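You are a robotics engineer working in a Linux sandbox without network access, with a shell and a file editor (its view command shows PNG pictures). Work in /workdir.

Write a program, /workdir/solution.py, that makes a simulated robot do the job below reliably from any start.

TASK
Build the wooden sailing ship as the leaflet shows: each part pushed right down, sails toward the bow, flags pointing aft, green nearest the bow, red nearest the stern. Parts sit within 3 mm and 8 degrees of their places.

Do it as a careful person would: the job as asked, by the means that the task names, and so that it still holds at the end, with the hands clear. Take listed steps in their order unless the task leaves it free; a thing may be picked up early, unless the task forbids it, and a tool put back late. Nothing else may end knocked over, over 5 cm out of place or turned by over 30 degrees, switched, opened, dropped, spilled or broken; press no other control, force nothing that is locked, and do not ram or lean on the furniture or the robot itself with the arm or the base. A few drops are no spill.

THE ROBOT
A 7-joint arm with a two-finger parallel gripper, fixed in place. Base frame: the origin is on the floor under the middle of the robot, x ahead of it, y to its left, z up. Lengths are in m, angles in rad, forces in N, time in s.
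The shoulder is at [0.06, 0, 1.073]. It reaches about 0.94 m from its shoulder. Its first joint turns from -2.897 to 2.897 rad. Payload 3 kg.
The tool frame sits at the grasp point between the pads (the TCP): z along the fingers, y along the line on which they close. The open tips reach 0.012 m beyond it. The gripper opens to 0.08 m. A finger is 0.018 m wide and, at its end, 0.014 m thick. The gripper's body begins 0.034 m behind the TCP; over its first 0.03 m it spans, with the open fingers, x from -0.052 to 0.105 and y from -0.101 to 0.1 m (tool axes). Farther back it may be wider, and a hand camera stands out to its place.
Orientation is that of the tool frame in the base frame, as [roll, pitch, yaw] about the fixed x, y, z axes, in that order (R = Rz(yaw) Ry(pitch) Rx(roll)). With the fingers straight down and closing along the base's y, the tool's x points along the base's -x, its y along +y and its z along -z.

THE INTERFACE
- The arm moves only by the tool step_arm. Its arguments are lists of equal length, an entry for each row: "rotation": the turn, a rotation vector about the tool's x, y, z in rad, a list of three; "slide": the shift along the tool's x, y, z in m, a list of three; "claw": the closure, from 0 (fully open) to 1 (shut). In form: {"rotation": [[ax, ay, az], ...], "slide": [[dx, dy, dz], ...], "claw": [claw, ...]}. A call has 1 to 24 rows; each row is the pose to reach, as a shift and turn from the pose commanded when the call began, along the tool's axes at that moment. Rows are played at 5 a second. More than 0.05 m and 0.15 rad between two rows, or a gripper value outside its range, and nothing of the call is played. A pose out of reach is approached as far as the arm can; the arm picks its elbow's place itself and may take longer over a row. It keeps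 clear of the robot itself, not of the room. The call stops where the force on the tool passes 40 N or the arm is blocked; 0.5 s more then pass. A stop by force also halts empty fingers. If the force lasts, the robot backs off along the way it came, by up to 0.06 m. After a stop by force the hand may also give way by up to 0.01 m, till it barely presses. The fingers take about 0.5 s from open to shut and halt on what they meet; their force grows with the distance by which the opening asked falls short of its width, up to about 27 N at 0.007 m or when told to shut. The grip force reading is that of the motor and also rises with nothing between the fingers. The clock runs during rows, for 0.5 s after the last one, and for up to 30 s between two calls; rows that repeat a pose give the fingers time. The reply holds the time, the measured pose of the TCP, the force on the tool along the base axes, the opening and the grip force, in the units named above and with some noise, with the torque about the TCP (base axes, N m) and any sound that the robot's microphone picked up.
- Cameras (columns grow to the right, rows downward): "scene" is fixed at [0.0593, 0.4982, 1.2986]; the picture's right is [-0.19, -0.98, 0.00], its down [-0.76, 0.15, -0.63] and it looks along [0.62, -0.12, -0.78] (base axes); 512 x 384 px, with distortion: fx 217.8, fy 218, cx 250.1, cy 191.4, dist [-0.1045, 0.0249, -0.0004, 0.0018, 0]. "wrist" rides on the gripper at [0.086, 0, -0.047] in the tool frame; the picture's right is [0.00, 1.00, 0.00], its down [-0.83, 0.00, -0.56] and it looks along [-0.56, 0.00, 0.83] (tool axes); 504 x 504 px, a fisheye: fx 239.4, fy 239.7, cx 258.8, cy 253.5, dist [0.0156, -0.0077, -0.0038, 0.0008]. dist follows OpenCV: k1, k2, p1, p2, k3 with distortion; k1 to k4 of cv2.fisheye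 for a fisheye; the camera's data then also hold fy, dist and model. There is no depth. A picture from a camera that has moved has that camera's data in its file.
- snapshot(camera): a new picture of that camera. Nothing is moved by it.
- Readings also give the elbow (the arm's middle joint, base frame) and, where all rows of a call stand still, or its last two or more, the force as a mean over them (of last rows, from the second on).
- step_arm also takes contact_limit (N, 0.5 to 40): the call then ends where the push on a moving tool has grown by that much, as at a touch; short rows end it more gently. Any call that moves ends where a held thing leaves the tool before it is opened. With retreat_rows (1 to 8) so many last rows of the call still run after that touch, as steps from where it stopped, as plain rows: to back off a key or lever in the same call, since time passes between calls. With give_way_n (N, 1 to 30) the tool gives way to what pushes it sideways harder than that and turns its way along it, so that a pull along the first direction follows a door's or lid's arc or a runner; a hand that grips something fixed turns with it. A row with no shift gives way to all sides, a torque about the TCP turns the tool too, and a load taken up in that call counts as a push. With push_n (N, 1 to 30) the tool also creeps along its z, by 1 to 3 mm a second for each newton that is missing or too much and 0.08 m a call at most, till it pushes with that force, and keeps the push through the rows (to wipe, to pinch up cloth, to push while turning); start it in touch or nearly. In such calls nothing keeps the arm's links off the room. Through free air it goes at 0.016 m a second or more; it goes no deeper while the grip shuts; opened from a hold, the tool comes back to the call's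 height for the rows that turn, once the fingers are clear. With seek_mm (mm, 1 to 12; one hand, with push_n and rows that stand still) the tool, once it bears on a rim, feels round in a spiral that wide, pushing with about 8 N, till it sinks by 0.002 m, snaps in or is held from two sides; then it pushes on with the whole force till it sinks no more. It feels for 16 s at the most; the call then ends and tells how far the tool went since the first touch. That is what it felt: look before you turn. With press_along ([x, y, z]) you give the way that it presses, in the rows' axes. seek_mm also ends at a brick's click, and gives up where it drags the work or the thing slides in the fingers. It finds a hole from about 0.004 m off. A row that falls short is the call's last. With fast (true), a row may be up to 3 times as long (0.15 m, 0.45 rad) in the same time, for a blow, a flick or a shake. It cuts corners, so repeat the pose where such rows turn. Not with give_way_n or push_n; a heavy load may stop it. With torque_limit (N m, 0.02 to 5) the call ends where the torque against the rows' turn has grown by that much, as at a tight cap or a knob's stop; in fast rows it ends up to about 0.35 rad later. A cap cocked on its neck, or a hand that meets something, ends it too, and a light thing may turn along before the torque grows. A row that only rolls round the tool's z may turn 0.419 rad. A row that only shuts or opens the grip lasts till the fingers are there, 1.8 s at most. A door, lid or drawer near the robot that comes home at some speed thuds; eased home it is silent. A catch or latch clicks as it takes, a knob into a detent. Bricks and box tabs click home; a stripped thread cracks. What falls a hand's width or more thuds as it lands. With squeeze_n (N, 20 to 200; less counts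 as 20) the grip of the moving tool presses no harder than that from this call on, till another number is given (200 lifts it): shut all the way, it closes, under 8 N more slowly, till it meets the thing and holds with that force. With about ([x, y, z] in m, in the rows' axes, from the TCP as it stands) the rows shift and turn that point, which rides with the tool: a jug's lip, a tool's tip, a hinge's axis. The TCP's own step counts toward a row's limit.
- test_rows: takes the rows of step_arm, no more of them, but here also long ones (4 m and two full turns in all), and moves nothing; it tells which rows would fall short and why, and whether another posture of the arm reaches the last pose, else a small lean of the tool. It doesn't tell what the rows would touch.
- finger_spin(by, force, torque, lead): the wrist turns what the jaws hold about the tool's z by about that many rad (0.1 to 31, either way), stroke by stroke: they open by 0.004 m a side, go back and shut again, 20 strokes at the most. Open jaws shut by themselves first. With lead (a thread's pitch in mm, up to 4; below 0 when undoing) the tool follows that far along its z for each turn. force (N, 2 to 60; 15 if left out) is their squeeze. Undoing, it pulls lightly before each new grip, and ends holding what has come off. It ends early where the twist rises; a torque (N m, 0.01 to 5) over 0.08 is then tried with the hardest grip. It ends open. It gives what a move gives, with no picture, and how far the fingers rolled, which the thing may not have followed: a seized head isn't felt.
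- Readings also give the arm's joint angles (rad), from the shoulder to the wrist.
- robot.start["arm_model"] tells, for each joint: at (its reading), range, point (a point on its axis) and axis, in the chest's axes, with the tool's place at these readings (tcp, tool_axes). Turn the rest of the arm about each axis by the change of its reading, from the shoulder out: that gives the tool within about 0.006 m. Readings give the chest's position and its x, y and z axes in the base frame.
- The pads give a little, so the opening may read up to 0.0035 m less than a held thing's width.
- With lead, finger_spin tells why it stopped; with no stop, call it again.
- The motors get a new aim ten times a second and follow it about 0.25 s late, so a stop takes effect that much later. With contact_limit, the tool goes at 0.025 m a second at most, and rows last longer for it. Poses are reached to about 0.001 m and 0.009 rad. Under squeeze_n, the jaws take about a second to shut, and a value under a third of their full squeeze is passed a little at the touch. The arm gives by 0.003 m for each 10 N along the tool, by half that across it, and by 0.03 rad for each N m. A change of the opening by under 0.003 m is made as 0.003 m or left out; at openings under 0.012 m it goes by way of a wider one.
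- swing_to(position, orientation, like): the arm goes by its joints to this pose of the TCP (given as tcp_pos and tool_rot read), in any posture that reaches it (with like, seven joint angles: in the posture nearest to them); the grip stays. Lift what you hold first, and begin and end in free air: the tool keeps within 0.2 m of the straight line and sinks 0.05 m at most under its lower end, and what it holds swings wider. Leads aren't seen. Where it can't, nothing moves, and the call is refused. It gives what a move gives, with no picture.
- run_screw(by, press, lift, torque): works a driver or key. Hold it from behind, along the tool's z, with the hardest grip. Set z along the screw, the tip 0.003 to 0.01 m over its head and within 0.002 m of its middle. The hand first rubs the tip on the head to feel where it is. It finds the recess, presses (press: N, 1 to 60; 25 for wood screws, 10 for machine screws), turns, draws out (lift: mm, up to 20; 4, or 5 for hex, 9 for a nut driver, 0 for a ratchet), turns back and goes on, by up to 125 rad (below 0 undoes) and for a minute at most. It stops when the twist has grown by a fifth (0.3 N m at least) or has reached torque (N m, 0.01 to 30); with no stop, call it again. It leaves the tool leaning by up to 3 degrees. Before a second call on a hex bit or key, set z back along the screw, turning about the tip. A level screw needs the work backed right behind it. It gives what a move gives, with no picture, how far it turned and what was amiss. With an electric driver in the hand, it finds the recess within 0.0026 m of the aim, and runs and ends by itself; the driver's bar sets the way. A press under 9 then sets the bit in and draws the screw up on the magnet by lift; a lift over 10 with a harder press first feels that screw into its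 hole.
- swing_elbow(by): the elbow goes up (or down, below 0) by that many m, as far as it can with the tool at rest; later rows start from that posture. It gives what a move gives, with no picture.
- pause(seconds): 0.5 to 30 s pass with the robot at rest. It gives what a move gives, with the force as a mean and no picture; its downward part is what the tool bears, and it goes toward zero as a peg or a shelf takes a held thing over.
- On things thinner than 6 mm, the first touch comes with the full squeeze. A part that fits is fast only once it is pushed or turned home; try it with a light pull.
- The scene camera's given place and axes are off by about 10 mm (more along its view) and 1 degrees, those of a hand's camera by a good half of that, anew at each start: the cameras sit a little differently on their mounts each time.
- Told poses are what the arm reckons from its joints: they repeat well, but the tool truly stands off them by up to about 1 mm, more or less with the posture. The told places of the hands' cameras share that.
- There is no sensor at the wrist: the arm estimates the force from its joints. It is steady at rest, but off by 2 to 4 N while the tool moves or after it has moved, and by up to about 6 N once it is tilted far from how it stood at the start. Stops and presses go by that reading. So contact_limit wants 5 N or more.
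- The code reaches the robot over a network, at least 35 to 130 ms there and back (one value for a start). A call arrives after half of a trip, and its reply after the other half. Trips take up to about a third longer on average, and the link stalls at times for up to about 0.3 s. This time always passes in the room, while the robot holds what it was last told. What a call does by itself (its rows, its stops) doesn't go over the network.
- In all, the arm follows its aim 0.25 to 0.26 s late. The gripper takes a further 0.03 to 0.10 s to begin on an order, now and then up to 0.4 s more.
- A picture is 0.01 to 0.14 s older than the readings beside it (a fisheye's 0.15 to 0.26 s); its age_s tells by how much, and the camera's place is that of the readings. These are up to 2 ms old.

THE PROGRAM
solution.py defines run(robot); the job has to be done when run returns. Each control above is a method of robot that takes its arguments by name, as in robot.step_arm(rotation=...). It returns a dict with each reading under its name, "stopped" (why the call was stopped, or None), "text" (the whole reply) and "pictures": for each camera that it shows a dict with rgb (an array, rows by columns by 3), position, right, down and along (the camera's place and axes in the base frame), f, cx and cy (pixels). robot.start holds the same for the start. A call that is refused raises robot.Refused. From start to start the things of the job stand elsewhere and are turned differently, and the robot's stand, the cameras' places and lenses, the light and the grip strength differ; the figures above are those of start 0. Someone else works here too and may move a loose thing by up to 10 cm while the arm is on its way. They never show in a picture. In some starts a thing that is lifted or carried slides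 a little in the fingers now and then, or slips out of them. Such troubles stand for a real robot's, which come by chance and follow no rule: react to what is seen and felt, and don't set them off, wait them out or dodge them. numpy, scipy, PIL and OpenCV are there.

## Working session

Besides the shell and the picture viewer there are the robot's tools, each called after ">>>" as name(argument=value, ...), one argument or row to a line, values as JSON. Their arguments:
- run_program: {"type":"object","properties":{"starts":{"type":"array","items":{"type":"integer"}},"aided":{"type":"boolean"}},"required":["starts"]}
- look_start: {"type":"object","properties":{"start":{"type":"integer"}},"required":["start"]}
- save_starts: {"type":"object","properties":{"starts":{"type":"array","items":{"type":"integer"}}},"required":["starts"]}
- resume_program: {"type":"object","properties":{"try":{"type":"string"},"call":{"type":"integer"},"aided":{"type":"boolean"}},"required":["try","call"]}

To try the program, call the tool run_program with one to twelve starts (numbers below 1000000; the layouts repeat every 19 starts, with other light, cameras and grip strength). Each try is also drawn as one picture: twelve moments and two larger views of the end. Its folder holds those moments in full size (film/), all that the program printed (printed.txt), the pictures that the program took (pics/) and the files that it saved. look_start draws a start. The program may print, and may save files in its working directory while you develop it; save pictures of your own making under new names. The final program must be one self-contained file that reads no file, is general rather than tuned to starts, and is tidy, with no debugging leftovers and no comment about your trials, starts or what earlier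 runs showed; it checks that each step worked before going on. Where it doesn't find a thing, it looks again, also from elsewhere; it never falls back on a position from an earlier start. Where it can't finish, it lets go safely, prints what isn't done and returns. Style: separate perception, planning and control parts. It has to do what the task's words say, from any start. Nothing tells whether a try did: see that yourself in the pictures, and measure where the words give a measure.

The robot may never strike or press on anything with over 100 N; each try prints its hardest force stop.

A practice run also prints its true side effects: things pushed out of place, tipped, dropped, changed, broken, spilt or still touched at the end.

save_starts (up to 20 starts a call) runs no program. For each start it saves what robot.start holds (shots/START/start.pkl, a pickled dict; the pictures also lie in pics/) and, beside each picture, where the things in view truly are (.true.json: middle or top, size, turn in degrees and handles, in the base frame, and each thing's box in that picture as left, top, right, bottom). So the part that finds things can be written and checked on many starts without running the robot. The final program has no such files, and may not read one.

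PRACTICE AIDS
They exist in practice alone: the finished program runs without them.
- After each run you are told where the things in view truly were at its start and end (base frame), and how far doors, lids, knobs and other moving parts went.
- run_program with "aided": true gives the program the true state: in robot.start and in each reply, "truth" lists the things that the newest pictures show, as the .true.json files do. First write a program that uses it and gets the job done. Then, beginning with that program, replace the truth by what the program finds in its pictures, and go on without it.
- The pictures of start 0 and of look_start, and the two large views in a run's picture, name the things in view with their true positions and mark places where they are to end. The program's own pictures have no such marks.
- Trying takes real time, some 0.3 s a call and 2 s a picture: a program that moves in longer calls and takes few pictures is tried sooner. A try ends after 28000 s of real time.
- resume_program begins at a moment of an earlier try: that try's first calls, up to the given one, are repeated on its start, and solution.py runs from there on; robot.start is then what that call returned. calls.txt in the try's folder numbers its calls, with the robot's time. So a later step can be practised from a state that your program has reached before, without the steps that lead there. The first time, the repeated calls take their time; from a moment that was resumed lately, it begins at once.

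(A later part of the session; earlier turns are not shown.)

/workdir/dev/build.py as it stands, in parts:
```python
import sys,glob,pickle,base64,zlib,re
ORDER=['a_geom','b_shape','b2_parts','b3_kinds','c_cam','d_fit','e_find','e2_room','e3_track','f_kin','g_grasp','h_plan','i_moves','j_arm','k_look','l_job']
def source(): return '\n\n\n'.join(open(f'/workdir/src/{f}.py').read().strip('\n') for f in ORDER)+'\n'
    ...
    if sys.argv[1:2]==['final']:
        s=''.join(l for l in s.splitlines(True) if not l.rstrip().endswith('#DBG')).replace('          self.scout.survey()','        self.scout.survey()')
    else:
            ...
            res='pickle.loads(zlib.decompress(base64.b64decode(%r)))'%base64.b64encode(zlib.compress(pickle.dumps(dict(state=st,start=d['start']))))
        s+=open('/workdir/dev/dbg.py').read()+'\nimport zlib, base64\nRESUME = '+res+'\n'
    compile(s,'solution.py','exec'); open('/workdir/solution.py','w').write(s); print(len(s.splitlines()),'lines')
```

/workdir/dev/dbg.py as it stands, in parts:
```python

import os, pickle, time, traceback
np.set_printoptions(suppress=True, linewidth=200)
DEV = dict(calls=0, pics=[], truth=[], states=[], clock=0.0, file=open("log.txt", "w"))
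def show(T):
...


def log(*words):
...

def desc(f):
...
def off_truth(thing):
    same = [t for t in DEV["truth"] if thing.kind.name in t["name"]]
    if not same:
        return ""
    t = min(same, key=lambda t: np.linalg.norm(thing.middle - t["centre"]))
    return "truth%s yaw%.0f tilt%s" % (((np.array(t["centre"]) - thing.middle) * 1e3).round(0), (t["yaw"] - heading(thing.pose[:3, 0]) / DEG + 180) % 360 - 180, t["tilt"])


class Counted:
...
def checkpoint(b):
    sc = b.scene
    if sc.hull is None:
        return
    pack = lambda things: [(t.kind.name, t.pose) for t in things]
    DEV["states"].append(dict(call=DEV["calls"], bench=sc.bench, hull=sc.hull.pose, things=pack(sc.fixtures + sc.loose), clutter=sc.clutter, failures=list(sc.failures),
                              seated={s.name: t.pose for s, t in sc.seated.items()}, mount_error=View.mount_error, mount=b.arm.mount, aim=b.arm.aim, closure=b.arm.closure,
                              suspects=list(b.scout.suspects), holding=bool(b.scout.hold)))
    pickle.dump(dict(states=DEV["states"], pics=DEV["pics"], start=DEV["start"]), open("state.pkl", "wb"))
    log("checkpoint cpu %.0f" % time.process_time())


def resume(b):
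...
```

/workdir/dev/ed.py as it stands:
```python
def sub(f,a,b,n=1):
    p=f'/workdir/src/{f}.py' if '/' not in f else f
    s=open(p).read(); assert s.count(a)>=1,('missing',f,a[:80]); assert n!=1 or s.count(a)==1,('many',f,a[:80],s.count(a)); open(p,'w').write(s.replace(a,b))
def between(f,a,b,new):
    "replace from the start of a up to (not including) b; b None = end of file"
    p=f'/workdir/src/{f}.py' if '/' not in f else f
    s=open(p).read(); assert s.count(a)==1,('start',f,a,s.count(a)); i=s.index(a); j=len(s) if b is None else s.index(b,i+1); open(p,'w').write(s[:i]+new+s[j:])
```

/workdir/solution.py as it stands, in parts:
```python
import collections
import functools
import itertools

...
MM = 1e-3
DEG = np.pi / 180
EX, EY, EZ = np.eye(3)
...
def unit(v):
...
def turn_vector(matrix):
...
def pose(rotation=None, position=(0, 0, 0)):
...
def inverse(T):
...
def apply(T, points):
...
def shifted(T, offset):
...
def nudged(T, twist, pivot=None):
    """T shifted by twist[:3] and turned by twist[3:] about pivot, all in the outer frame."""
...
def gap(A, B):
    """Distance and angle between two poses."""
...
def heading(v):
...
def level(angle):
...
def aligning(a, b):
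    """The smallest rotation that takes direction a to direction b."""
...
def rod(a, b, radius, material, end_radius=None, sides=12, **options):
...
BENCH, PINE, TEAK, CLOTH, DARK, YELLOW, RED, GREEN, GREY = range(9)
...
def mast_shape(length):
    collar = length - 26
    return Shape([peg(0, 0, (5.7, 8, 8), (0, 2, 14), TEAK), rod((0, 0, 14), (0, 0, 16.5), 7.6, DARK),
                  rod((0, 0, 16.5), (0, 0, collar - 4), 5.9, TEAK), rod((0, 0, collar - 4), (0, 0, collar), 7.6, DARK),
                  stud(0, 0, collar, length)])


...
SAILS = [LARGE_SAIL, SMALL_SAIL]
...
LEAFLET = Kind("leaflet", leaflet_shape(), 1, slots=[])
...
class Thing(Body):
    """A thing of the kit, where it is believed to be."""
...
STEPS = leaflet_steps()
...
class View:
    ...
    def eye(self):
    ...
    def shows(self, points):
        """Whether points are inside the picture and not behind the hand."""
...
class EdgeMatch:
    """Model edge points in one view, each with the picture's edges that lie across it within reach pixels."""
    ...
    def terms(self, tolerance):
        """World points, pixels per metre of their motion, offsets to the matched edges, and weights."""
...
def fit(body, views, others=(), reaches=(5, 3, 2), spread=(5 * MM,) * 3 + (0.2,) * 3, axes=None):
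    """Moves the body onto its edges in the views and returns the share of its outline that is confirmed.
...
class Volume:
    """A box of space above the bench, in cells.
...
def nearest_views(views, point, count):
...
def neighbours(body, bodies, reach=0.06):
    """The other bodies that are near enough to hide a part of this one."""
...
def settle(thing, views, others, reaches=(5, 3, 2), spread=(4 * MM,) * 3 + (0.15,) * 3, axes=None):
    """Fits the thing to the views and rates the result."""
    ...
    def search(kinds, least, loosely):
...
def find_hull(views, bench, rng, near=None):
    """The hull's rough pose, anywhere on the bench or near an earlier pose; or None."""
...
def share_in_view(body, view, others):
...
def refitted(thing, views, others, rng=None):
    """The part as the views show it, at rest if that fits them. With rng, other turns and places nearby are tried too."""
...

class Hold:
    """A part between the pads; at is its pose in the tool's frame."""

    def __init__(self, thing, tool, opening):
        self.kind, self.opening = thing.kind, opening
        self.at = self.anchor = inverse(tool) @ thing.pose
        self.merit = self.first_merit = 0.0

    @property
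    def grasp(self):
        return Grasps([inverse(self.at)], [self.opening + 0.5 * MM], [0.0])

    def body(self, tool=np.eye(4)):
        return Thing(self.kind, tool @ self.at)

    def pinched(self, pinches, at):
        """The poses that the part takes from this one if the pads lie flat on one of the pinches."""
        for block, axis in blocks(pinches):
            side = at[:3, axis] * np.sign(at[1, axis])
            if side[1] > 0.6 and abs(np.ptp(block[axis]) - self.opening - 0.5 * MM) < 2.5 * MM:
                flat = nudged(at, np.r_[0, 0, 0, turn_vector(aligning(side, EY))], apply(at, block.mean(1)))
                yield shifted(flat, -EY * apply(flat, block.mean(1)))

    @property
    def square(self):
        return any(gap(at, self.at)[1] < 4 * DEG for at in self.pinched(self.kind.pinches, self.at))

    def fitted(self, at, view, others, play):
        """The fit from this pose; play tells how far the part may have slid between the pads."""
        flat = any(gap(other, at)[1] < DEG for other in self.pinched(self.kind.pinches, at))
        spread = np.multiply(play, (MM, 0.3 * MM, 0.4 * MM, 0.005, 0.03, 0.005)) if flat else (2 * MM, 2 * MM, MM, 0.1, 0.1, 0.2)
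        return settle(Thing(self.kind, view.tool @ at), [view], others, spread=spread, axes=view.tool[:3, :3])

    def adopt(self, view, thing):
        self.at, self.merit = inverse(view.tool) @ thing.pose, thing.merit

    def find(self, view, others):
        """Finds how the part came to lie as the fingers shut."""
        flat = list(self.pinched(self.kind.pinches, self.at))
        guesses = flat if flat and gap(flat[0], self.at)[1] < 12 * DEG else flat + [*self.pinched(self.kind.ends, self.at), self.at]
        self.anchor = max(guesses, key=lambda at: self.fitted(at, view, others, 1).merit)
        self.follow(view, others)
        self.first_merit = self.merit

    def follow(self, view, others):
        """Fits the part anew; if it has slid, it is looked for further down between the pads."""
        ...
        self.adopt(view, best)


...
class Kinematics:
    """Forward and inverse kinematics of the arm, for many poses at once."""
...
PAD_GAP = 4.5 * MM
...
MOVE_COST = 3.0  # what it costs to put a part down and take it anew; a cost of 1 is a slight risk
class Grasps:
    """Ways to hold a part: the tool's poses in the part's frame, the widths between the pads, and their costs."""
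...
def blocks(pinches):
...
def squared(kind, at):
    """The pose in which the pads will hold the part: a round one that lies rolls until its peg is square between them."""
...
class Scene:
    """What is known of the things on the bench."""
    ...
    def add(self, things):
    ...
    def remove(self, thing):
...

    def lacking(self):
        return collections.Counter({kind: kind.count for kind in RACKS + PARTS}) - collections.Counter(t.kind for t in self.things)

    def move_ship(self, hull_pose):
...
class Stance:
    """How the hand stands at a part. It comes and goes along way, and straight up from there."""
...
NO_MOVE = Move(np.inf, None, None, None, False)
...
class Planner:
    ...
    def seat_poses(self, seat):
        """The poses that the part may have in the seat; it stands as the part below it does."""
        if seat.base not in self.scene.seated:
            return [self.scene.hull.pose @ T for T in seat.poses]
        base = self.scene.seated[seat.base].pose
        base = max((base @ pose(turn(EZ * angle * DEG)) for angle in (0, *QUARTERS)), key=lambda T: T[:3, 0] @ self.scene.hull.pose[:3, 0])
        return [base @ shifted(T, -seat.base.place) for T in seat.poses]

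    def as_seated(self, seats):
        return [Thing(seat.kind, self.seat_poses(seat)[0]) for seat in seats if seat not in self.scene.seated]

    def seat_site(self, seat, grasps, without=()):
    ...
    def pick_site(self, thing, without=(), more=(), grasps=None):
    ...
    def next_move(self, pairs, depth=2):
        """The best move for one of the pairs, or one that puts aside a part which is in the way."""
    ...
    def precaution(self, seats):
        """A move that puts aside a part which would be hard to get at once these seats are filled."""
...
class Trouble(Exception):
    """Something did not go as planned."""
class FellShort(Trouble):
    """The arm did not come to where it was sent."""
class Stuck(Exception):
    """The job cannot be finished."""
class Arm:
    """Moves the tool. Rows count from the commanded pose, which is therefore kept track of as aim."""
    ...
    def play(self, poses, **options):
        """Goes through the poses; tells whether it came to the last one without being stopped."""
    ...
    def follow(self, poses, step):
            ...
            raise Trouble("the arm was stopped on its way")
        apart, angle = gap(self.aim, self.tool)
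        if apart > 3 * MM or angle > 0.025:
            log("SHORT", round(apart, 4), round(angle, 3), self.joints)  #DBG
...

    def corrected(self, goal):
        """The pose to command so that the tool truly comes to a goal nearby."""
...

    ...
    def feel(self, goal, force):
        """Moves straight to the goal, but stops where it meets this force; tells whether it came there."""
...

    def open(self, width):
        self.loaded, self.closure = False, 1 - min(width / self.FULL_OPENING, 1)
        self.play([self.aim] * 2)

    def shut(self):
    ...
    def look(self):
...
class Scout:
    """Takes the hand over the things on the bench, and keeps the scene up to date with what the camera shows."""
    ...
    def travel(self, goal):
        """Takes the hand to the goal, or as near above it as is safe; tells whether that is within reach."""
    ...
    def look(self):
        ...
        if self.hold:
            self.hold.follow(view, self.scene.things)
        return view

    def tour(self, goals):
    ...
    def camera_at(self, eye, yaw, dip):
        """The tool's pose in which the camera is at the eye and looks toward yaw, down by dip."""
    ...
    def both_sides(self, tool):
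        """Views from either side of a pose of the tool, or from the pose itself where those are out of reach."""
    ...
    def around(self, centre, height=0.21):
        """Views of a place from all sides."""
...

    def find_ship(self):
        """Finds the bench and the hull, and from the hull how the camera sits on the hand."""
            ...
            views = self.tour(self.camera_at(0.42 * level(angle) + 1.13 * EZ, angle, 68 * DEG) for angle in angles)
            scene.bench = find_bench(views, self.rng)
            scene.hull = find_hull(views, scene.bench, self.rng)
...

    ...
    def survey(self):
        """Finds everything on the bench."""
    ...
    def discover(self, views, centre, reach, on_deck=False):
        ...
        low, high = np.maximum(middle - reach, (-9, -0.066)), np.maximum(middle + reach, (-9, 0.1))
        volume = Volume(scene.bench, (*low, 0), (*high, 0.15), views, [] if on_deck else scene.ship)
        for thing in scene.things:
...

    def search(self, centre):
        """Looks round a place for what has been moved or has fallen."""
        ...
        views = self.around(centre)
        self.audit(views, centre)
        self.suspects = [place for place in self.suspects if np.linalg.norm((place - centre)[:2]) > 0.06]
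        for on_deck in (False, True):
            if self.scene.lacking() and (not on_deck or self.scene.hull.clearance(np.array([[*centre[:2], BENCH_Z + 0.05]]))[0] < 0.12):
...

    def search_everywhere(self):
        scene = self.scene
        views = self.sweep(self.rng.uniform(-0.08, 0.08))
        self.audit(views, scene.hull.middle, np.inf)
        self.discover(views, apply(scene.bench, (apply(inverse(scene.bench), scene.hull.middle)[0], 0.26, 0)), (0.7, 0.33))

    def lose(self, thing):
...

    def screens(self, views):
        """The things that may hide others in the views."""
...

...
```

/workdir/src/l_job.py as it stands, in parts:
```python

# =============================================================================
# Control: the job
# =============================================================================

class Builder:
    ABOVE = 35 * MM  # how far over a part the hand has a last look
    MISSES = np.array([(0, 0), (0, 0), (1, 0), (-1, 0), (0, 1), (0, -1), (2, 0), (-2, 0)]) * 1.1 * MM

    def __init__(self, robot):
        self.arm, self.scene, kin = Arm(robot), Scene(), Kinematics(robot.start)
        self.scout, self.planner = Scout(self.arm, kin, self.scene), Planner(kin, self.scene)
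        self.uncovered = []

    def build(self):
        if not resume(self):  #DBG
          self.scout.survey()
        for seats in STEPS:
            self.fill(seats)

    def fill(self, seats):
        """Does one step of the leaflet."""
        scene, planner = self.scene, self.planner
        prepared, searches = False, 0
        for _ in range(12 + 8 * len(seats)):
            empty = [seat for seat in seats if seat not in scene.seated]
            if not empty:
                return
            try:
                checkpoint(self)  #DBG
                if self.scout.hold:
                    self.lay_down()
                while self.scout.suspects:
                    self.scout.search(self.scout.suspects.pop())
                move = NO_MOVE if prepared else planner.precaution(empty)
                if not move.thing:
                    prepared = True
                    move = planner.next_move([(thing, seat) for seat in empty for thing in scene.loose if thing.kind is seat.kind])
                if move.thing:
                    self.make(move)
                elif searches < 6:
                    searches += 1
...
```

```bash
cd /workdir && python - <<'E'
import sys; sys.path.insert(0,'dev')
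from ed import *
sub('b2_parts','(0, 2, 14), TEAK), rod((0, 0, 14), (0, 0, 16.5), 7.6, DARK),\n                  rod((0, 0, 16.5),','(0, 2, 14.5), TEAK), rod((0, 0, 14.5), (0, 0, 17), 7.6, DARK),\n                  rod((0, 0, 17),')
between('e3_track','class Hold:',None,'''class Hold:
    """A part between the pads; at is its pose in the tool's frame.

    One picture hardly tells how far away a part is. Its outline is therefore traced while its pose is known,
    and later pictures are only compared with that.
    """

    def __init__(self, thing, view):
        self.kind, self.opening, self.at = thing.kind, view.opening, inverse(view.tool) @ thing.pose
        self.merits = []
        self.trace(view)

    @property
    def grasp(self):
        return Grasps([inverse(self.at)], [self.opening + 0.5 * MM], [0.0])

    @property
    def square(self):
        return any(gap(at, self.at)[1] < 4 * DEG for at in self.pinched(self.kind.pinches))

    def body(self, tool=np.eye(4)):
        return Thing(self.kind, tool @ self.at)

    def pinched(self, pinches):
        """The poses that the part takes if the pads come to lie flat on one of the pinches."""
        for block, axis in blocks(pinches):
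            side, middle = self.at[:3, axis] * np.sign(self.at[1, axis]), block.mean(1)
            if side[1] > 0.6 and abs(np.ptp(block[axis]) - self.opening - 0.5 * MM) < 2.5 * MM:
                flat = nudged(self.at, np.r_[0, 0, 0, turn_vector(aligning(side, EY))], apply(self.at, middle))
                yield shifted(flat, -EY * apply(flat, middle))

    def trace(self, view):
        body = self.body(view.tool)
        match = EdgeMatch(view, body, [], 2)
        world, gradient, offset, weight = match.terms(1.2)
        plain = weight > 0.4 * match.weight
        world += gradient * (offset / np.sum(gradient ** 2, 1))[:, None]
        self.points, self.tangents = apply(inverse(body.pose), world[plain]), match.tangents[plain]

    def traced_edges(self, view, body, _):
        shown = view.shows(apply(body.pose, self.points))
        return self.points[shown], self.tangents[shown]

    def tracked(self, at, view, spread, frame, reaches=(3, 2)):
        """The part with its traced outline fitted to the view, beginning at this pose between the pads."""
        thing = Thing(self.kind, view.tool @ at)
        thing.merit = fit(thing, [view], [], reaches, spread, view.tool @ frame, self.traced_edges)
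        return thing

    def pinch(self, view, others):
        """Finds how the part came to lie as the fingers shut."""
        self.opening = view.opening
        flat = list(self.pinched(self.kind.pinches))
        seen = [self.tracked(at, view, (0.7 * MM, 0.5 * MM, 0.7 * MM, 0.003, 0.02, 0.003), np.eye(4))
                for at in flat if gap(at, self.at)[1] < 8 * DEG]
        if not seen or seen[0].merit < 0.45:
            seen = [settle(Thing(self.kind, view.tool @ at), [view], others, spread=(MM, MM, MM, 0.05, 0.05, 0.1), frame=view.tool)
                    for at in (*flat, *self.pinched(self.kind.ends), self.at)]
        best = max(seen, key=lambda thing: thing.merit)
        log("  pinch %.2f open %.1f" % (best.merit, self.opening / MM), len(seen), show(inverse(view.tool) @ best.pose @ inverse(self.at)))  #DBG
        self.at = inverse(view.tool) @ best.pose
        self.trace(view)

    def follow(self, view):
        """Looks whether the part has slid or turned between the pads."""
        down = unit(-view.tool[2, :3] * (1, 0, 1))
        frame, spread = pose(aligning(EZ, down)), (0.5 * MM, 0.1 * MM, 3 * MM, 0.001, 0.1, 0.001)
        stayed = self.tracked(self.at, view, (1e-6,) * 6, frame, (2,))
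        slid = self.tracked(self.at, view, spread, frame)
        if slid.merit < 0.7:
            step = 3 * MM / (self.kind.shape.radius + np.linalg.norm(self.body().middle))
            starts = [nudged(self.at, np.r_[down * way * MM, EY * angle], np.zeros(3))
                      for way in range(-6, 13, 3) for angle in np.r_[-np.arange(step, 0.4, step), np.arange(0, 0.4, step)]]
            tried = sorted((self.tracked(at, view, spread, frame, (4,)) for at in starts), key=lambda thing: -thing.merit)
            tried = [self.tracked(inverse(view.tool) @ thing.pose, view, spread, frame) for thing in tried[:4]]
            slid = max(slid, *tried, key=lambda thing: thing.merit - 8 * gap(thing.pose, stayed.pose)[0] - 0.3 * gap(thing.pose, stayed.pose)[1])
        if slid.merit > max(stayed.merit + 0.15, 0.4):
            log("  SLID %.2f %.2f" % (stayed.merit, slid.merit), show(inverse(view.tool) @ slid.pose @ inverse(self.at)), off_truth(slid))  #DBG
            self.at = inverse(view.tool) @ slid.pose
        self.merits.append(max(stayed.merit, slid.merit))
''')
between('j_arm','''        apart, angle = gap(self.aim, self.tool)
        if apart > 3''','    def corrected','''        if self.misses(3 * MM):
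            log("  lag", show(inverse(self.aim) @ self.tool))  #DBG
            self.play([self.aim] * 3)
        if self.misses(3 * MM):
            log("SHORT", show(inverse(self.aim) @ self.tool), self.joints, self.reply["force"], self.reply["text"][-200:])  #DBG
            far, self.aim = self.misses(10 * MM), self.tool
            if far:
                raise FellShort("the arm fell short")

    def misses(self, limit):
        apart, angle = gap(self.aim, self.tool)
        return max(apart, 0.12 * angle) > limit

''')
sub('j_arm','''    def open(self, width):
''','''    def ease_off(self):
        """Stops pushing."""
        self.play([self.tool] * 2)

    def open(self, width):
''')
# scene
sub('h_plan','''    def lacking(self):''','''    def unseat(self, seat):
        """Takes back the part in the seat and those on top of it."""
        self.seated.pop(seat, None)
        for other in [other for other in self.seated if other.base is seat]:
            self.unseat(other)

    def lacking(self):''')
between('i_moves','''        """The poses that the part may have in the seat; it stands''','    def as_seated','''        return [self.scene.hull.pose @ T for T in seat.poses]

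''')
# scout
sub('k_look','self.hold.follow(view, self.scene.things)','self.hold.follow(view)')
between('k_look','    def find_ship(self):','            scene.bench = find_bench','''    def overview(self, angles):
        """Views from high above, in these directions from the robot."""
        angles = sorted(angles, reverse=heading(self.arm.tool[:3, 3]) > np.mean(angles))
        return self.tour(self.camera_at(0.42 * level(angle) + 1.13 * EZ, angle, 68 * DEG) for angle in angles)

    def find_ship(self):
        """Finds the bench and the hull, and from the hull how the camera sits on the hand."""
        scene = self.scene
        for angles in ((0, 40, 80), (100, 60, 20, -20), (-40, 10, 50, 120)):
            views = self.overview(np.multiply(angles, DEG))
''')
sub('k_look','''volume = Volume(scene.bench, (*low, 0), (*high, 0.15), views''','''volume = Volume(scene.bench, (*low, 0), (*high, 0.3 if on_deck else 0.15), views''')
sub('k_look','''        self.audit(views, centre)
        self.suspects =''','''        self.audit(views, centre)
        self.audit_seats(views)
        self.suspects =''')
sub('k_look','''        self.audit(views, scene.hull.middle, np.inf)
''','''        self.audit(views, scene.hull.middle, np.inf)
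        self.audit_seats(views)
''')
between('k_look','    def screens(self, views):',None,'''    def screens(self, view, thing):
        """Whatever may hide the thing in the view."""
        return [other for other in self.scene.things if other is not thing] + ([self.hold.body(view.tool)] if self.hold else [])

    def clear_views(self, thing, views, share=0.7):
        return [view for view in nearest_views(views, thing.middle, 4) if np.linalg.norm(view.eye - thing.middle) < 0.33
                and share_in_view(thing, view, neighbours(thing, self.screens(view, thing), 0.12)) > share]

    def sighting(self, thing, views, spread=(2 * MM,) * 3 + (0.05,) * 3, reaches=(5, 3, 2)):
        """The thing as the views show it near where it is believed to be."""
        return settle(Thing(thing.kind, thing.pose), views, self.screens(views[-1], thing), reaches, spread)

    def audit(self, views, centre, reach=0.22):
        """Checks that the things near a place are still where they were; tells whether they all are."""
        present = np.linalg.norm((self.scene.hull.middle - centre)[:2]) > reach + 0.1 or self.follow_ship(views, False)
        for thing in self.scene.loose + self.scene.fixtures:
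            if thing.kind is not LEAFLET and np.linalg.norm((thing.middle - centre)[:2]) < reach and (clear := self.clear_views(thing, views)):
                merit = self.sighting(thing, clear).merit
                if merit < 0.35: log("  audit", desc(thing), "%.2f" % merit, len(clear), "%.2f" % np.linalg.norm(clear[0].eye - thing.middle))  #DBG
                if merit < 0.15:
                    self.lose(thing)
                    present = False
        return present

    def sits(self, part, views):
        """Whether the views show a part of the ship in its place."""
        seen = self.sighting(part, views)
        apart, angle = gap(seen.pose, part.pose)
        log("  sits", desc(part), "%.2f" % seen.merit, len(views), show(inverse(part.pose) @ seen.pose), off_truth(part))  #DBG
        return seen.merit > 0.2 and apart < 4 * MM and angle < 10 * DEG

    def audit_seats(self, views):
        """Checks which seats are filled, as far as the views show them."""
        scene = self.scene
        for seat in itertools.chain(*STEPS):
            if seat in scene.seated:
                part = scene.seated[seat]
                if len(clear := self.clear_views(part, views)) > 1 and not self.sits(part, clear):
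                    scene.unseat(seat)
                    self.suspects.append(part.middle)
            elif scene.lacking()[seat.kind] and (seat.base is None or seat.base in scene.seated):
                for part in (Thing(seat.kind, scene.hull.pose @ T) for T in seat.poses):
                    if (clear := self.clear_views(part, views, 0.4)) and self.sighting(part, clear).merit > 0.5 and self.sits(part, clear):
                        scene.seated[seat] = part
                        break

    def follow_ship(self, views, closely=True):
        """Tells whether the ship is still where it was, and finds it anew if not. Close views also refine its pose."""
        scene = self.scene
        views = [view for view in views if share_in_view(scene.hull, view, []) > 0.4]
        if not views:
            return True
        hull = self.sighting(scene.hull, views, (2 * MM,) * 3 + (0.02,) * 3)
        apart, angle = gap(hull.pose, scene.hull.pose)
        if hull.merit < 0.45 or apart > 2 * MM: log("  hull %.2f" % hull.merit, closely, show(inverse(scene.hull.pose) @ hull.pose))  #DBG
        if hull.merit < 0.3 or apart > 6 * MM:
            return self.find_ship_again()
        if closely:
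            scene.move_ship(hull.pose)
        return True

    def find_ship_again(self):
        """Looks for the ship from high above; tells whether it has stayed where it was."""
        scene, before = self.scene, self.scene.hull.pose
        views = self.overview(heading(scene.hull.middle) + np.array([-25, 0, 25]) * DEG)
        rough = find_hull(views, scene.bench, self.rng, before)
        tried = []
        for start in [before] + [rough.pose] * bool(rough):
            for _ in range(2):
                scene.move_ship(start)
                tried.append(self.sighting(scene.hull, views, (0.01,) * 3 + (0.05,) * 3, (8, 5, 3, 2)))
                start = tried[-1].pose
        hull = max(tried, key=lambda thing: thing.merit)
        log("  hull again", ["%.2f" % t.merit for t in tried], show(inverse(before) @ hull.pose))  #DBG
        scene.move_ship(hull.pose if hull.merit > 0.35 else before)
        if hull.merit <= 0.35:
            raise Trouble("the hull is not to be seen")
        apart, angle = gap(hull.pose, before)
        return apart < 6 * MM and angle < 2 * DEG
''')
open('src/l_job.py','w').write('''

# =============================================================================
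# Control: the job
# =============================================================================

class Builder:
    ABOVE = 35 * MM  # how far over a part the hand has a last look
    MISSES = np.array([(0, 0), (0, 0), (1, 0), (-1, 0), (2, 0), (-2, 0), (0, 1), (0, -1)]) * 1.2 * MM

    def __init__(self, robot):
        self.arm, self.scene, kin = Arm(robot), Scene(), Kinematics(robot.start)
        self.scout, self.planner = Scout(self.arm, kin, self.scene), Planner(kin, self.scene)
        self.prepared, self.uncovered, self.hunts = set(), [], 0

    def empty_seats(self):
        """The empty seats of the leaflet's first step that is not done."""
        return next(filter(None, ([seat for seat in seats if seat not in self.scene.seated] for seats in STEPS)), [])

    def build(self):
        scout = self.scout
        if not resume(self):  #DBG
          scout.survey()
        for _ in range(110):
            try:
                checkpoint(self)  #DBG
                if scout.hold:
                    self.lay_down()
                elif scout.suspects:
                    scout.search(scout.suspects.pop())
                elif self.empty_seats():
                    self.advance(self.empty_seats())
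                elif self.inspect():
                    return
            except Trouble as trouble:
                log("TROUBLE", trouble)  #DBG
                self.recover()
        raise Stuck("too much went wrong")

    def advance(self, seats):
        """Makes one move toward filling the seats."""
        move = NO_MOVE if seats[0] in self.prepared else self.planner.precaution(seats)
        if not move.thing:
            self.prepared.update(seats)
            move = self.planner.next_move([(thing, seat) for seat in seats for thing in self.scene.loose if thing.kind is seat.kind])
        if move.thing:
            self.make(move)
        else:
            self.hunt()

    def hunt(self):
        """Looks for a part that is lacking: under a fallen sail, or else all over the bench."""
        self.hunts += 1
        if self.hunts > 6:
            raise Stuck("a part could not be found or taken")
        fallen = [thing for thing in self.scene.loose if thing.kind in SAILS and thing.pose[2, 2] < 0.98 and thing not in self.uncovered]
        move = self.planner.next_move([(thing, None) for thing in fallen]) if fallen and self.hunts > 1 else NO_MOVE
        if move.thing:
            self.scout.suspects.append(move.thing.middle)
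            self.make(move)
        else:
            self.scene.failures.clear()
            self.scout.search_everywhere()

    def inspect(self):
        """Looks the finished ship over; tells whether all its parts are in their places."""
        views = self.scout.around(self.scene.hull.middle, 0.3)
        self.scout.follow_ship(views)
        self.scout.audit_seats(views)
        return not self.empty_seats()

    def recover(self):
        arm, scout = self.arm, self.scout
        if scout.hold and not arm.loaded:
            scout.hold = None
            scout.suspects.append(arm.tool[:3, 3])

    def leave(self):
        """Puts down what the hand still holds and takes the hand away."""
        with contextlib.suppress(Trouble, Stuck):
            if self.scout.hold:
                self.lay_down()
        with contextlib.suppress(Trouble):
            self.scout.travel(self.scout.camera_at(0.42 * level(heading(self.arm.tool[:3, 3])) + 1.13 * EZ, heading(self.arm.tool[:3, 3]), 68 * DEG))

    def make(self, move):
        log("MOVE", desc(move.thing), "->", move.seat and move.seat.name, "direct" if move.direct else "", "%.1f" % move.cost, "w%.0f tilt %.0f" % (move.stance.width / MM, np.arccos(-move.stance.tool[2, 2]) / DEG))  #DBG
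        stance, views = self.approach(move)
        if stance is None:
            return
        if stance.width == 0:
            return self.nudge(move.thing, stance)
        self.take(move.thing, stance, views)
        hold = self.scout.hold
        for _ in range(4):
            stance = move.seat and hold.square and self.planner.seat_site(move.seat, hold.grasp).stance(0)
            if not stance or not (move.direct or stance.cost < MOVE_COST):
                break
            if self.insert(move.seat, stance):
                return
        self.lay_down(move.seat)

    def approach(self, move):
        """Looks at the part from above. Returns the stance for it as it truly lies, None if the move is off, and the views."""
        thing, scout = move.thing, self.scout
        self.arm.closure = 0.0
        views = scout.both_sides(shifted(move.stance.tool, move.stance.way + 2 * self.ABOVE * EZ))
        if not views:
            self.scene.failures.append(move.stance.tool)
            return None, views
        seen = refitted(thing, views, self.scene.things, scout.rng)
        log("  seen %.2f" % seen.merit, show(inverse(thing.pose) @ seen.pose), off_truth(seen))  #DBG
        if seen.merit < 0.3:
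            scout.lose(thing)
            return None, views
        before, thing.pose = thing.pose, squared(thing.kind, seen.pose)
        apart, angle = gap(before, thing.pose)
        if not scout.audit(views, thing.middle) or apart > 6 * MM or angle > 12 * DEG:
            return None, views
        stance = self.planner.pick_site(thing, grasps=move.stance.grasp).stance(0)
        return (stance if stance and stance.cost < move.stance.cost + 1.5 else None), views

    def close_in(self, stance, opening):
        """Brings the hand down to just before the stance."""
        before = shifted(stance.tool, stance.way if stance.way.any() else self.ABOVE * EZ)
        if not self.scout.travel(before):
            self.scene.failures.append(stance.tool)
            raise Trouble("the place is out of reach")
        self.arm.closure = 1 - min(opening / self.arm.FULL_OPENING, 1)
        self.arm.follow([before], self.arm.STEADY)

    def withdraw(self, stance):
        arm = self.arm
        arm.move(shifted(arm.tool, stance.way if stance.way.any() else self.ABOVE * EZ), arm.GENTLE)

    def look_again(self, thing, views):
        """Adds a view of the part to the others and refines its pose; tells whether it is still there."""
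        scout = self.scout
        views.append(self.arm.look())
        if scout.clear_views(thing, views[-1:], 0.5) and scout.sighting(thing, views[-1:]).merit < 0.15:
            scout.lose(thing)
            return False
        seen = refitted(thing, views, self.scene.things)
        log("  again %.2f" % seen.merit, show(inverse(thing.pose) @ seen.pose))  #DBG
        if gap(seen.pose, thing.pose)[0] < 3 * MM:
            thing.pose = squared(thing.kind, seen.pose)
        return True

    def take(self, thing, stance, views):
        arm, scene, scout = self.arm, self.scene, self.scout
        self.close_in(stance, stance.width + 2 * PAD_GAP)
        if not self.look_again(thing, views):
            raise Trouble("the part is gone")
        goal = thing.pose @ stance.grasp.poses[0]
        arrived = arm.feel(goal, 8) or gap(arm.tool, goal)[0] < 2 * MM
        if arrived:
            arm.move(goal)
            arrived = self.look_again(thing, views)
        if arrived:
            arm.shut()
        if not arrived or arm.opening < 2 * MM:
            scene.failures.append(stance.tool)
            arm.open(stance.width + 2 * PAD_GAP)
            self.withdraw(stance)
            raise Trouble("the fingers missed the part")
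        scene.remove(thing)
        scout.hold, arm.loaded = Hold(thing, views[-1]), True
        scout.hold.pinch(arm.look(), scene.things)
        arm.move(shifted(arm.tool, 0.02 * EZ), arm.SLOW)
        arm.move(shifted(arm.tool, 0.02 * EZ), arm.GENTLE)
        view = arm.look()
        if abs(arm.opening - scout.hold.opening) > MM:
            scout.hold.pinch(view, scene.things)
        scout.hold.follow(view)
        log("  held %.2f" % scout.hold.merits[-1], "square" if scout.hold.square else "askew", show(scout.hold.at @ stance.grasp.poses[0]), off_truth(scout.hold.body(arm.tool)))  #DBG

    def nudge(self, thing, stance):
        self.close_in(stance, 0.0)
        self.arm.feel(stance.tool, 6)
        self.scene.failures.append(stance.tool)
        self.withdraw(stance)
        self.scout.lose(thing)

    def lay_down(self, seat=None):
        arm, scene, scout = self.arm, self.scene, self.scout
        hold = scout.hold
        for last_try in (False, False, True):
            stance, rest = self.planner.lay_down(hold.kind, hold.grasp, seat)
            if stance is None:
                raise Stuck("there is no room to put a part down")
            scout.travel(shifted(stance.tool, self.ABOVE * EZ))
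            if not scout.audit([scout.look()], rest[:3, 3]):
                scout.search_suspects()
            elif last_try or self.as_planned(stance):
                break
        self.close_in(Stance(stance.grasp, stance.tool, stance.joints, np.zeros(3), 0), 0.0)
        arm.feel(shifted(stance.tool, -0.5 * MM * EZ), 5)
        self.let_go(stance)
        thing = Thing(hold.kind, rest)
        scene.add([thing])
        self.uncovered.append(thing)
        views = scout.both_sides(shifted(arm.tool, self.ABOVE * EZ))
        seen = refitted(thing, views, scene.things, scout.rng)
        log("  laid", desc(seen), "%.2f" % seen.merit, show(inverse(thing.pose) @ seen.pose), off_truth(seen))  #DBG
        if seen.merit < 0.45:
            scout.lose(thing)
        else:
            thing.pose = squared(thing.kind, seen.pose)

    def as_planned(self, stance):
        """Whether the part is still held as it was when the stance was planned."""
        apart, angle = gap(stance.grasp.poses[0], inverse(self.scout.hold.at))
        return apart < 1.5 * MM and angle < 3 * DEG

    def let_go(self, stance):
        self.arm.open(self.scout.hold.opening + 2 * PAD_GAP)
        self.scout.hold = None
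        self.withdraw(stance)

    def seat_goal(self, seat, place, views):
        """The tool's pose with the held part right down at its place in the hull's frame, going by what the seat is on."""
        scene = self.scene
        base = scene.seated.get(seat.base, scene.hull)
        seen = Thing(base.kind, base.pose)
        spread = (1.5 * MM, 1.5 * MM, MM, 0.005, 0.005, 0.005) if seat.base else (MM, MM, 0.5 * MM, 0.001, 0.001, 0.01)
        support = fit(seen, views, neighbours(base, self.scout.screens(views[-1], base)), (4, 3, 2), spread)
        log("  base %.2f" % support, show(inverse(base.pose) @ seen.pose), "held %.2f" % self.scout.hold.merits[-1], off_truth(self.scout.hold.body(self.arm.tool)))  #DBG
        return (seen.pose @ inverse(base.pose) if support > 0.25 else np.eye(4)) @ scene.hull.pose @ place @ inverse(self.scout.hold.at)

    def insert(self, seat, stance):
        """Puts the held part into the seat. Returns False if things have changed so that it needs another stance."""
        arm, scene, scout = self.arm, self.scene, self.scout
        place = min(seat.poses, key=lambda T: gap(scene.hull.pose @ T, stance.part)[1])
        views = scout.both_sides(shifted(stance.tool, (seat.depth + self.ABOVE) * EZ))
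        if not views or not scout.follow_ship(views) or not self.as_planned(stance):
            return False
        goal = self.seat_goal(seat, place, views)
        if max(scout.hold.merits[-3:]) < 0.35 or not scout.travel(shifted(goal, (seat.depth + 0.012) * EZ)):
            raise Trouble("the part cannot be brought to its seat")
        sideways = unit(stance.tool[:3, 1] * (1, 1, 0))
        for miss in self.MISSES:
            aside = miss[0] * np.cross(sideways, EZ) + miss[1] * sideways
            arm.move(shifted(goal, (seat.depth + 0.022) * EZ))
            if not arm.feel(shifted(goal, (seat.depth + 0.009) * EZ), 8):
                raise Trouble("something is in the way")
            view = scout.look()
            if not self.as_planned(stance):
                return False
            goal = self.seat_goal(seat, place, views + [view])
            if self.press(shifted(goal, aside), seat.depth):
                break
        else:
            scene.failures.append(stance.tool)
            raise Trouble("the part does not go in")
        part = scene.seated[seat] = Thing(seat.kind, scene.hull.pose @ place)
        self.let_go(stance)
        views = scout.both_sides(shifted(arm.tool, self.ABOVE * EZ))
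        log("  SEATED", seat.name)  #DBG
        if views and scout.follow_ship(views) and not scout.sits(part, views):
            scene.unseat(seat)
            scout.suspects.append(part.middle)
        self.hunts = 0
        return True

    def press(self, goal, depth):
        """Lowers the part, and once it has entered pushes it right down; tells whether it went there."""
        arm = self.arm
        for height in (6.5, 4.5, 2.5):
            arm.move(shifted(goal, (depth + height * MM) * EZ))
            DEV["hover"] = DEV.get("hover", []) + [((arm.tool @ self.scout.hold.at - goal @ self.scout.hold.at)[:2, 3] / MM).round(1)]  #DBG
        for force in (6, 14):
            arm.feel(shifted(goal, -(2 + force / 2) * MM * EZ), force)
            short = arm.tool[2, 3] - goal[2, 3]
            log("  press", force, "short %.1f" % (short / MM), *DEV.pop("hover", []), ((arm.tool @ self.scout.hold.at - goal @ self.scout.hold.at)[:2, 3] / MM).round(1), arm.reply["force"])  #DBG
            if short > depth - 3 * MM:
                break
        arm.ease_off()
        return short < 3 * MM


def run(robot):
    builder = Builder(robot)
    try:
        builder.build()
    except Stuck as reason:
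        print(f"Stopped, as {reason}.")
    finally:  #DBG
        checkpoint(builder)  #DBG
    builder.leave()
    undone = [seat.name for seats in STEPS for seat in seats if seat not in builder.scene.seated]
    print("Not fitted: " + ", ".join(undone) if undone else "The ship is built.")
''')
sub('l_job','''                    scout.search(scout.suspects.pop())''','''                    scout.search_suspects()''')
sub('k_look','''    def search_everywhere(self):''','''    def search_suspects(self):
        for _ in range(len(self.suspects)):
            if self.suspects:
                self.search(self.suspects.pop())

    def search_everywhere(self):''')
sub('a_geom','import collections\n','import collections\nimport contextlib\n')
sub('/workdir/dev/build.py',"replace('          self.scout.survey()','        self.scout.survey()')","replace('          scout.survey()','        scout.survey()')")
sub('/workdir/dev/dbg.py','log("checkpoint cpu %.0f" % time.process_time())','log("checkpoint cpu %.0f mem %d" % (time.process_time(), resource.getrusage(0).ru_maxrss / 1024))')
sub('/workdir/dev/dbg.py','import os, pickle','import resource, os, pickle')
sub('/workdir/dev/dbg.py','''    t = min(same, key=lambda t: np.linalg.norm(thing.middle - t["centre"]))
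    return "truth%s yaw%.0f tilt%s" % (((np.array(t["centre"]) - thing.middle) * 1e3).round(0), (t["yaw"] - heading(thing.pose[:3, 0]) / DEG + 180) % 360 - 180, t["tilt"])''','''    t = min(same, key=lambda t: np.linalg.norm(thing.middle - t["centre"]))
    if np.linalg.norm(thing.middle - t["centre"]) > 0.04:
        return "T?"
    return "T(%s) y%.0f t%s/%.0f" % (" ".join("%.0f" % x for x in (np.array(t["centre"]) - thing.middle) * 1e3), (t["yaw"] - heading(thing.pose[:3, 0]) / DEG + 180) % 360 - 180, t["tilt"], np.arccos(min(1, thing.pose[2, 2])) / DEG)''')
E
grep -n "fit(\|axes=" src/*.py | grep -v "def \|refit" ; python dev/build.py; python -m pyflakes solution.py 2>&1 | head
```

```text
src/e3_track.py:83:        thing.merit = fit(thing, [view], [], reaches, spread, view.tool @ frame, self.traced_edges)
src/e_find.py:182:    support = fit(thing, views, others, reaches, spread, frame) if views else 0
src/l_job.py:226:        support = fit(seen, views, neighbours(base, self.scout.screens(views[-1], base)), (4, 3, 2), spread)
2669 lines
python3.13: No module named pyflakes
```

>>> run_program(
  starts=[38,39,42,43],
  aided=true,
)

```text
start 38: the program ran to its end; ended at 1268 s after 1043 calls; force stops 0; side effects: none; picture: runs/015_start38/film.png
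truly, at the start (base frame, m): ship hull middle [0.642, 0.427, 0.791], turned -41.0 degrees; ship cabin middle [0.364, 0.34, 0.759], turned 2.0 degrees; ship helm middle [0.425, 0.28, 0.759], turned -10.0 degrees; lifeboat middle [0.599, 0.156, 0.748], turned 35.0 degrees; model cannon middle [0.268, 0.394, 0.751], turned 77.0 degrees; model cannon middle [0.716, -0.062, 0.751], turned 5.0 degrees; short mast middle [0.446, 0.719, 0.803], turned -63.0 degrees; large sail middle [0.235, 0.64, 0.784], turned -35.0 degrees; topmast middle [0.475, 0.234, 0.783], turned -21.0 degrees; small sail middle [0.587, 0.169, 0.756], turned 80.0 degrees; red flag middle [0.614, 0.308, 0.758], turned -151.0 degrees; long mast middle [0.424, 0.764, 0.813], turned -63.0 degrees; large sail middle [0.28, 0.609, 0.784], turned -35.0 degrees; topmast middle [0.796, 0.197, 0.783], turned 24.0 degrees; small sail middle [0.716, 0.06, 0.779], turned -45.0 degrees; yellow flag middle [0.428, 0.418, 0.758], turned 174.0 degrees
truly, at the end (base frame, m): ship hull middle [0.641, 0.426, 0.791], turned -41.0 degrees; ship cabin middle [0.506, 0.543, 0.829], turned -41.0 degrees; ship helm middle [0.515, 0.535, 0.859], turned -40.0 degrees; lifeboat middle [0.586, 0.474, 0.818], turned 139.0 degrees; model cannon middle [0.643, 0.387, 0.821], turned -41.0 degrees; model cannon middle [0.68, 0.429, 0.821], turned 139.0 degrees; short mast middle [0.551, 0.505, 0.851], turned 49.0 degrees; large sail middle [0.625, 0.44, 0.886], turned -41.0 degrees; topmast middle [0.551, 0.504, 0.936], turned 49.0 degrees; small sail middle [0.554, 0.502, 0.946], turned -41.0 degrees; red flag middle [0.544, 0.511, 0.986], turned -42.0 degrees; long mast middle [0.622, 0.442, 0.861], turned 49.0 degrees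; large sail middle [0.701, 0.374, 0.866], turned -41.0 degrees; topmast middle [0.698, 0.376, 0.936], turned -41.0 degrees; small sail middle [0.701, 0.374, 0.946], turned -41.0 degrees; yellow flag middle [0.615, 0.448, 1.006], turned -41.0 degrees
The ship is built.

start 39: the program ran to its end; ended at 1307 s after 856 calls; force stops 0; side effects: none; picture: runs/015_start39/film.png
truly, at the start (base frame, m): ship hull middle [0.352, 0.564, 0.791], turned -38.0 degrees; ship cabin middle [0.155, 0.529, 0.759], turned -160.0 degrees; ship helm middle [-0.086, 0.754, 0.759], turned -3.0 degrees; lifeboat middle [0.446, 0.303, 0.748], turned -44.0 degrees; model cannon middle [0.242, 0.325, 0.751], turned 34.0 degrees; model cannon middle [0.199, 0.419, 0.751], turned -173.0 degrees; short mast middle [0.099, 0.82, 0.803], turned -44.0 degrees; large sail middle [-0.008, 0.708, 0.772], turned -91.0 degrees; topmast middle [0.649, 0.345, 0.783], turned -65.0 degrees; small sail middle [0.298, 0.239, 0.748], turned -165.0 degrees; red flag middle [0.378, 0.358, 0.758], turned 28.0 degrees; long mast middle [0.063, 0.854, 0.813], turned -44.0 degrees; large sail middle [-0.011, 0.645, 0.784], turned -43.0 degrees; topmast middle [0.344, 0.412, 0.783], turned -94.0 degrees; small sail middle [0.453, 0.207, 0.779], turned -42.0 degrees; yellow flag middle [0.288, 0.356, 0.758], turned 148.0 degrees
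truly, at the end (base frame, m): ship hull middle [0.352, 0.564, 0.791], turned -38.0 degrees; ship cabin middle [0.212, 0.674, 0.829], turned -38.0 degrees; ship helm middle [0.221, 0.667, 0.859], turned 141.0 degrees; lifeboat middle [0.295, 0.609, 0.82], turned 141.0 degrees; model cannon middle [0.391, 0.569, 0.821], turned 142.0 degrees; model cannon middle [0.356, 0.525, 0.821], turned -38.0 degrees; short mast middle [0.268, 0.679, 0.816], turned 4.0 degrees; large sail middle [0.15, 0.602, 0.766], turned -97.0 degrees; topmast middle [0.649, 0.345, 0.783], turned -65.0 degrees; small sail middle [0.298, 0.239, 0.748], turned -165.0 degrees; red flag middle [0.378, 0.358, 0.758], turned 28.0 degrees; long mast middle [0.332, 0.579, 0.861], turned 52.0 degrees; large sail middle [0.414, 0.515, 0.866], turned -38.0 degrees; topmast middle [0.344, 0.412, 0.783], turned -94.0 degrees; small sail middle [0.453, 0.207, 0.779], turned -42.0 degrees; yellow flag middle [0.288, 0.356, 0.758], turned 148.0 degrees
solution.py:2368: RuntimeWarning: invalid value encountered in arccos
  log("MOVE", desc(move.thing), "->", move.seat and move.seat.name, "direct" if move.direct else "", "%.1f" % move.cost, "w%.0f tilt %.0f" % (move.stance.width / MM, np.arccos(-move.stance.tool[2, 2]) / DEG))  #DBG
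n.py", line 1851, in best_move
    weigh(thing, seat, sites[thing], values(seat)[1])
    ~~~~~^^^^^^^^^^^^^^^^^^^^^^^^^^^^^^^^^^^^^^^^^^^^
  File "solution.py", line 1836, in weigh
    stance, cost = best_pick(site, onward + delays[seat], then, best.cost)
                   ~~~~~~~~~^^^^^^^^^^^^^^^^^^^^^^^^^^^^^^^^^^^^^^^^^^^^^^
  File "solution.py", line 1754, in best_pick
    given, following = site.grasps.costs + onward, 0 if then is None else then.bounds.min(0)
                       ~~~~~~~~~~~~~~~~~~^~~~~~~~
ValueError: operands could not be broadcast together with shapes (768,) (708,)

start 42: the program ran to its end; ended at 1527 s after 1145 calls; force stops 4, the hardest at 60 N; side effects: none; picture: runs/015_start42/film.png
truly, at the start (base frame, m): ship hull middle [0.408, 0.494, 0.791], turned -38.0 degrees; ship cabin middle [0.107, 0.547, 0.759], turned 112.0 degrees; ship helm middle [0.013, 0.544, 0.759], turned 58.0 degrees; lifeboat middle [0.415, 0.322, 0.748], turned 108.0 degrees; model cannon middle [0.301, 0.448, 0.751], turned 124.0 degrees; model cannon middle [0.237, 0.407, 0.751], turned 127.0 degrees; short mast middle [0.152, 0.762, 0.803], turned -57.0 degrees; large sail middle [-0.025, 0.707, 0.784], turned -29.0 degrees; topmast middle [0.542, 0.52, 0.783], turned 25.0 degrees; small sail middle [0.366, 0.239, 0.748], turned 38.0 degrees; red flag middle [0.28, 0.343, 0.758], turned -144.0 degrees; long mast middle [0.125, 0.804, 0.813], turned -57.0 degrees; large sail middle [0.023, 0.679, 0.784], turned -29.0 degrees; topmast middle [0.348, 0.371, 0.783], turned -27.0 degrees; small sail middle [0.51, 0.174, 0.779], turned -44.0 degrees; yellow flag middle [0.176, 0.435, 0.758], turned -123.0 degrees
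truly, at the end (base frame, m): ship hull middle [0.414, 0.497, 0.791], turned -42.0 degrees; ship cabin middle [0.281, 0.616, 0.829], turned -42.0 degrees; ship helm middle [0.29, 0.608, 0.859], turned 138.0 degrees; lifeboat middle [0.36, 0.546, 0.818], turned 138.0 degrees; model cannon middle [0.453, 0.499, 0.821], turned 138.0 degrees; model cannon middle [0.415, 0.458, 0.821], turned -42.0 degrees; short mast middle [0.325, 0.577, 0.851], turned -42.0 degrees; large sail middle [0.463, 0.29, 0.76], turned -177.0 degrees; topmast middle [0.37, 0.841, 0.75], turned -92.0 degrees; small sail middle [0.471, 0.591, 0.762], turned -61.0 degrees; red flag middle [0.495, 0.526, 0.747], turned 44.0 degrees; long mast middle [0.395, 0.514, 0.861], turned -42.0 degrees; large sail middle [0.398, 0.511, 0.886], turned -42.0 degrees; topmast middle [0.395, 0.513, 0.956], turned 138.0 degrees; small sail middle [0.398, 0.511, 0.966], turned -42.0 degrees; yellow flag middle [0.388, 0.52, 1.006], turned -42.0 degrees
solution.py:2368: RuntimeWarning: invalid value encountered in arccos
  log("MOVE", desc(move.thing), "->", move.seat and move.seat.name, "direct" if move.direct else "", "%.1f" % move.cost, "w%.0f tilt %.0f" % (move.stance.width / MM, np.arccos(-move.stance.tool[2, 2]) / DEG))  #DBG
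n.py", line 1851, in best_move
    weigh(thing, seat, sites[thing], values(seat)[1])
    ~~~~~^^^^^^^^^^^^^^^^^^^^^^^^^^^^^^^^^^^^^^^^^^^^
  File "solution.py", line 1836, in weigh
    stance, cost = best_pick(site, onward + delays[seat], then, best.cost)
                   ~~~~~~~~~^^^^^^^^^^^^^^^^^^^^^^^^^^^^^^^^^^^^^^^^^^^^^^
  File "solution.py", line 1754, in best_pick
    given, following = site.grasps.costs + onward, 0 if then is None else then.bounds.min(0)
                       ~~~~~~~~~~~~~~~~~~^~~~~~~~
ValueError: operands could not be broadcast together with shapes (708,) (768,)

start 43: the program ran to its end; ended at 1779 s after 1349 calls; force stops 0; side effects: none; picture: runs/015_start43/film.png
truly, at the start (base frame, m): ship hull middle [0.38, 0.467, 0.791], turned -45.0 degrees; ship cabin middle [0.166, 0.419, 0.759], turned 42.0 degrees; ship helm middle [0.41, 0.608, 0.759], turned 75.0 degrees; lifeboat middle [0.486, 0.513, 0.748], turned -88.0 degrees; model cannon middle [0.34, 0.319, 0.751], turned -178.0 degrees; model cannon middle [0.597, 0.323, 0.751], turned -34.0 degrees; short mast middle [0.186, 0.784, 0.803], turned -33.0 degrees; large sail middle [0.014, 0.688, 0.784], turned -38.0 degrees; topmast middle [0.471, 0.046, 0.783], turned -131.0 degrees; small sail middle [0.328, 0.249, 0.748], turned -135.0 degrees; red flag middle [0.239, 0.354, 0.758], turned -153.0 degrees; long mast middle [0.144, 0.811, 0.813], turned -33.0 degrees; large sail middle [0.058, 0.654, 0.784], turned -38.0 degrees; topmast middle [0.549, 0.423, 0.783], turned 44.0 degrees; small sail middle [0.479, 0.184, 0.779], turned -57.0 degrees; yellow flag middle [0.231, 0.447, 0.758], turned 170.0 degrees
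truly, at the end (base frame, m): ship hull middle [0.379, 0.466, 0.791], turned -45.0 degrees; ship cabin middle [0.253, 0.593, 0.829], turned -45.0 degrees; ship helm middle [0.261, 0.585, 0.859], turned 135.0 degrees; lifeboat middle [0.328, 0.518, 0.818], turned -45.0 degrees; model cannon middle [0.378, 0.427, 0.821], turned -45.0 degrees; short mast middle [0.294, 0.551, 0.851], turned 45.0 degrees; large sail middle [0.364, 0.481, 0.886], turned -45.0 degrees; topmast middle [0.415, 0.413, 0.941], turned 48.0 degrees; small sail middle [0.364, 0.481, 0.966], turned -45.0 degrees; red flag middle [0.239, 0.354, 0.758], turned -153.0 degrees; long mast middle [0.362, 0.484, 0.861], turned -135.0 degrees; large sail middle [0.297, 0.548, 0.866], turned -45.0 degrees; topmast middle [0.294, 0.551, 0.936], turned 45.0 degrees; small sail middle [0.417, 0.411, 0.951], turned -38.0 degrees; yellow flag middle [0.231, 0.447, 0.758], turned 170.0 degrees; short mast middle [0.426, 0.413, 0.856], turned -45.0 degrees
Stopped, as a part could not be found or taken.
Not fitted: large sail at the bow, topmast at the bow, small sail at the bow, small sail at the stern, green flag, yellow flag, red flag
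```

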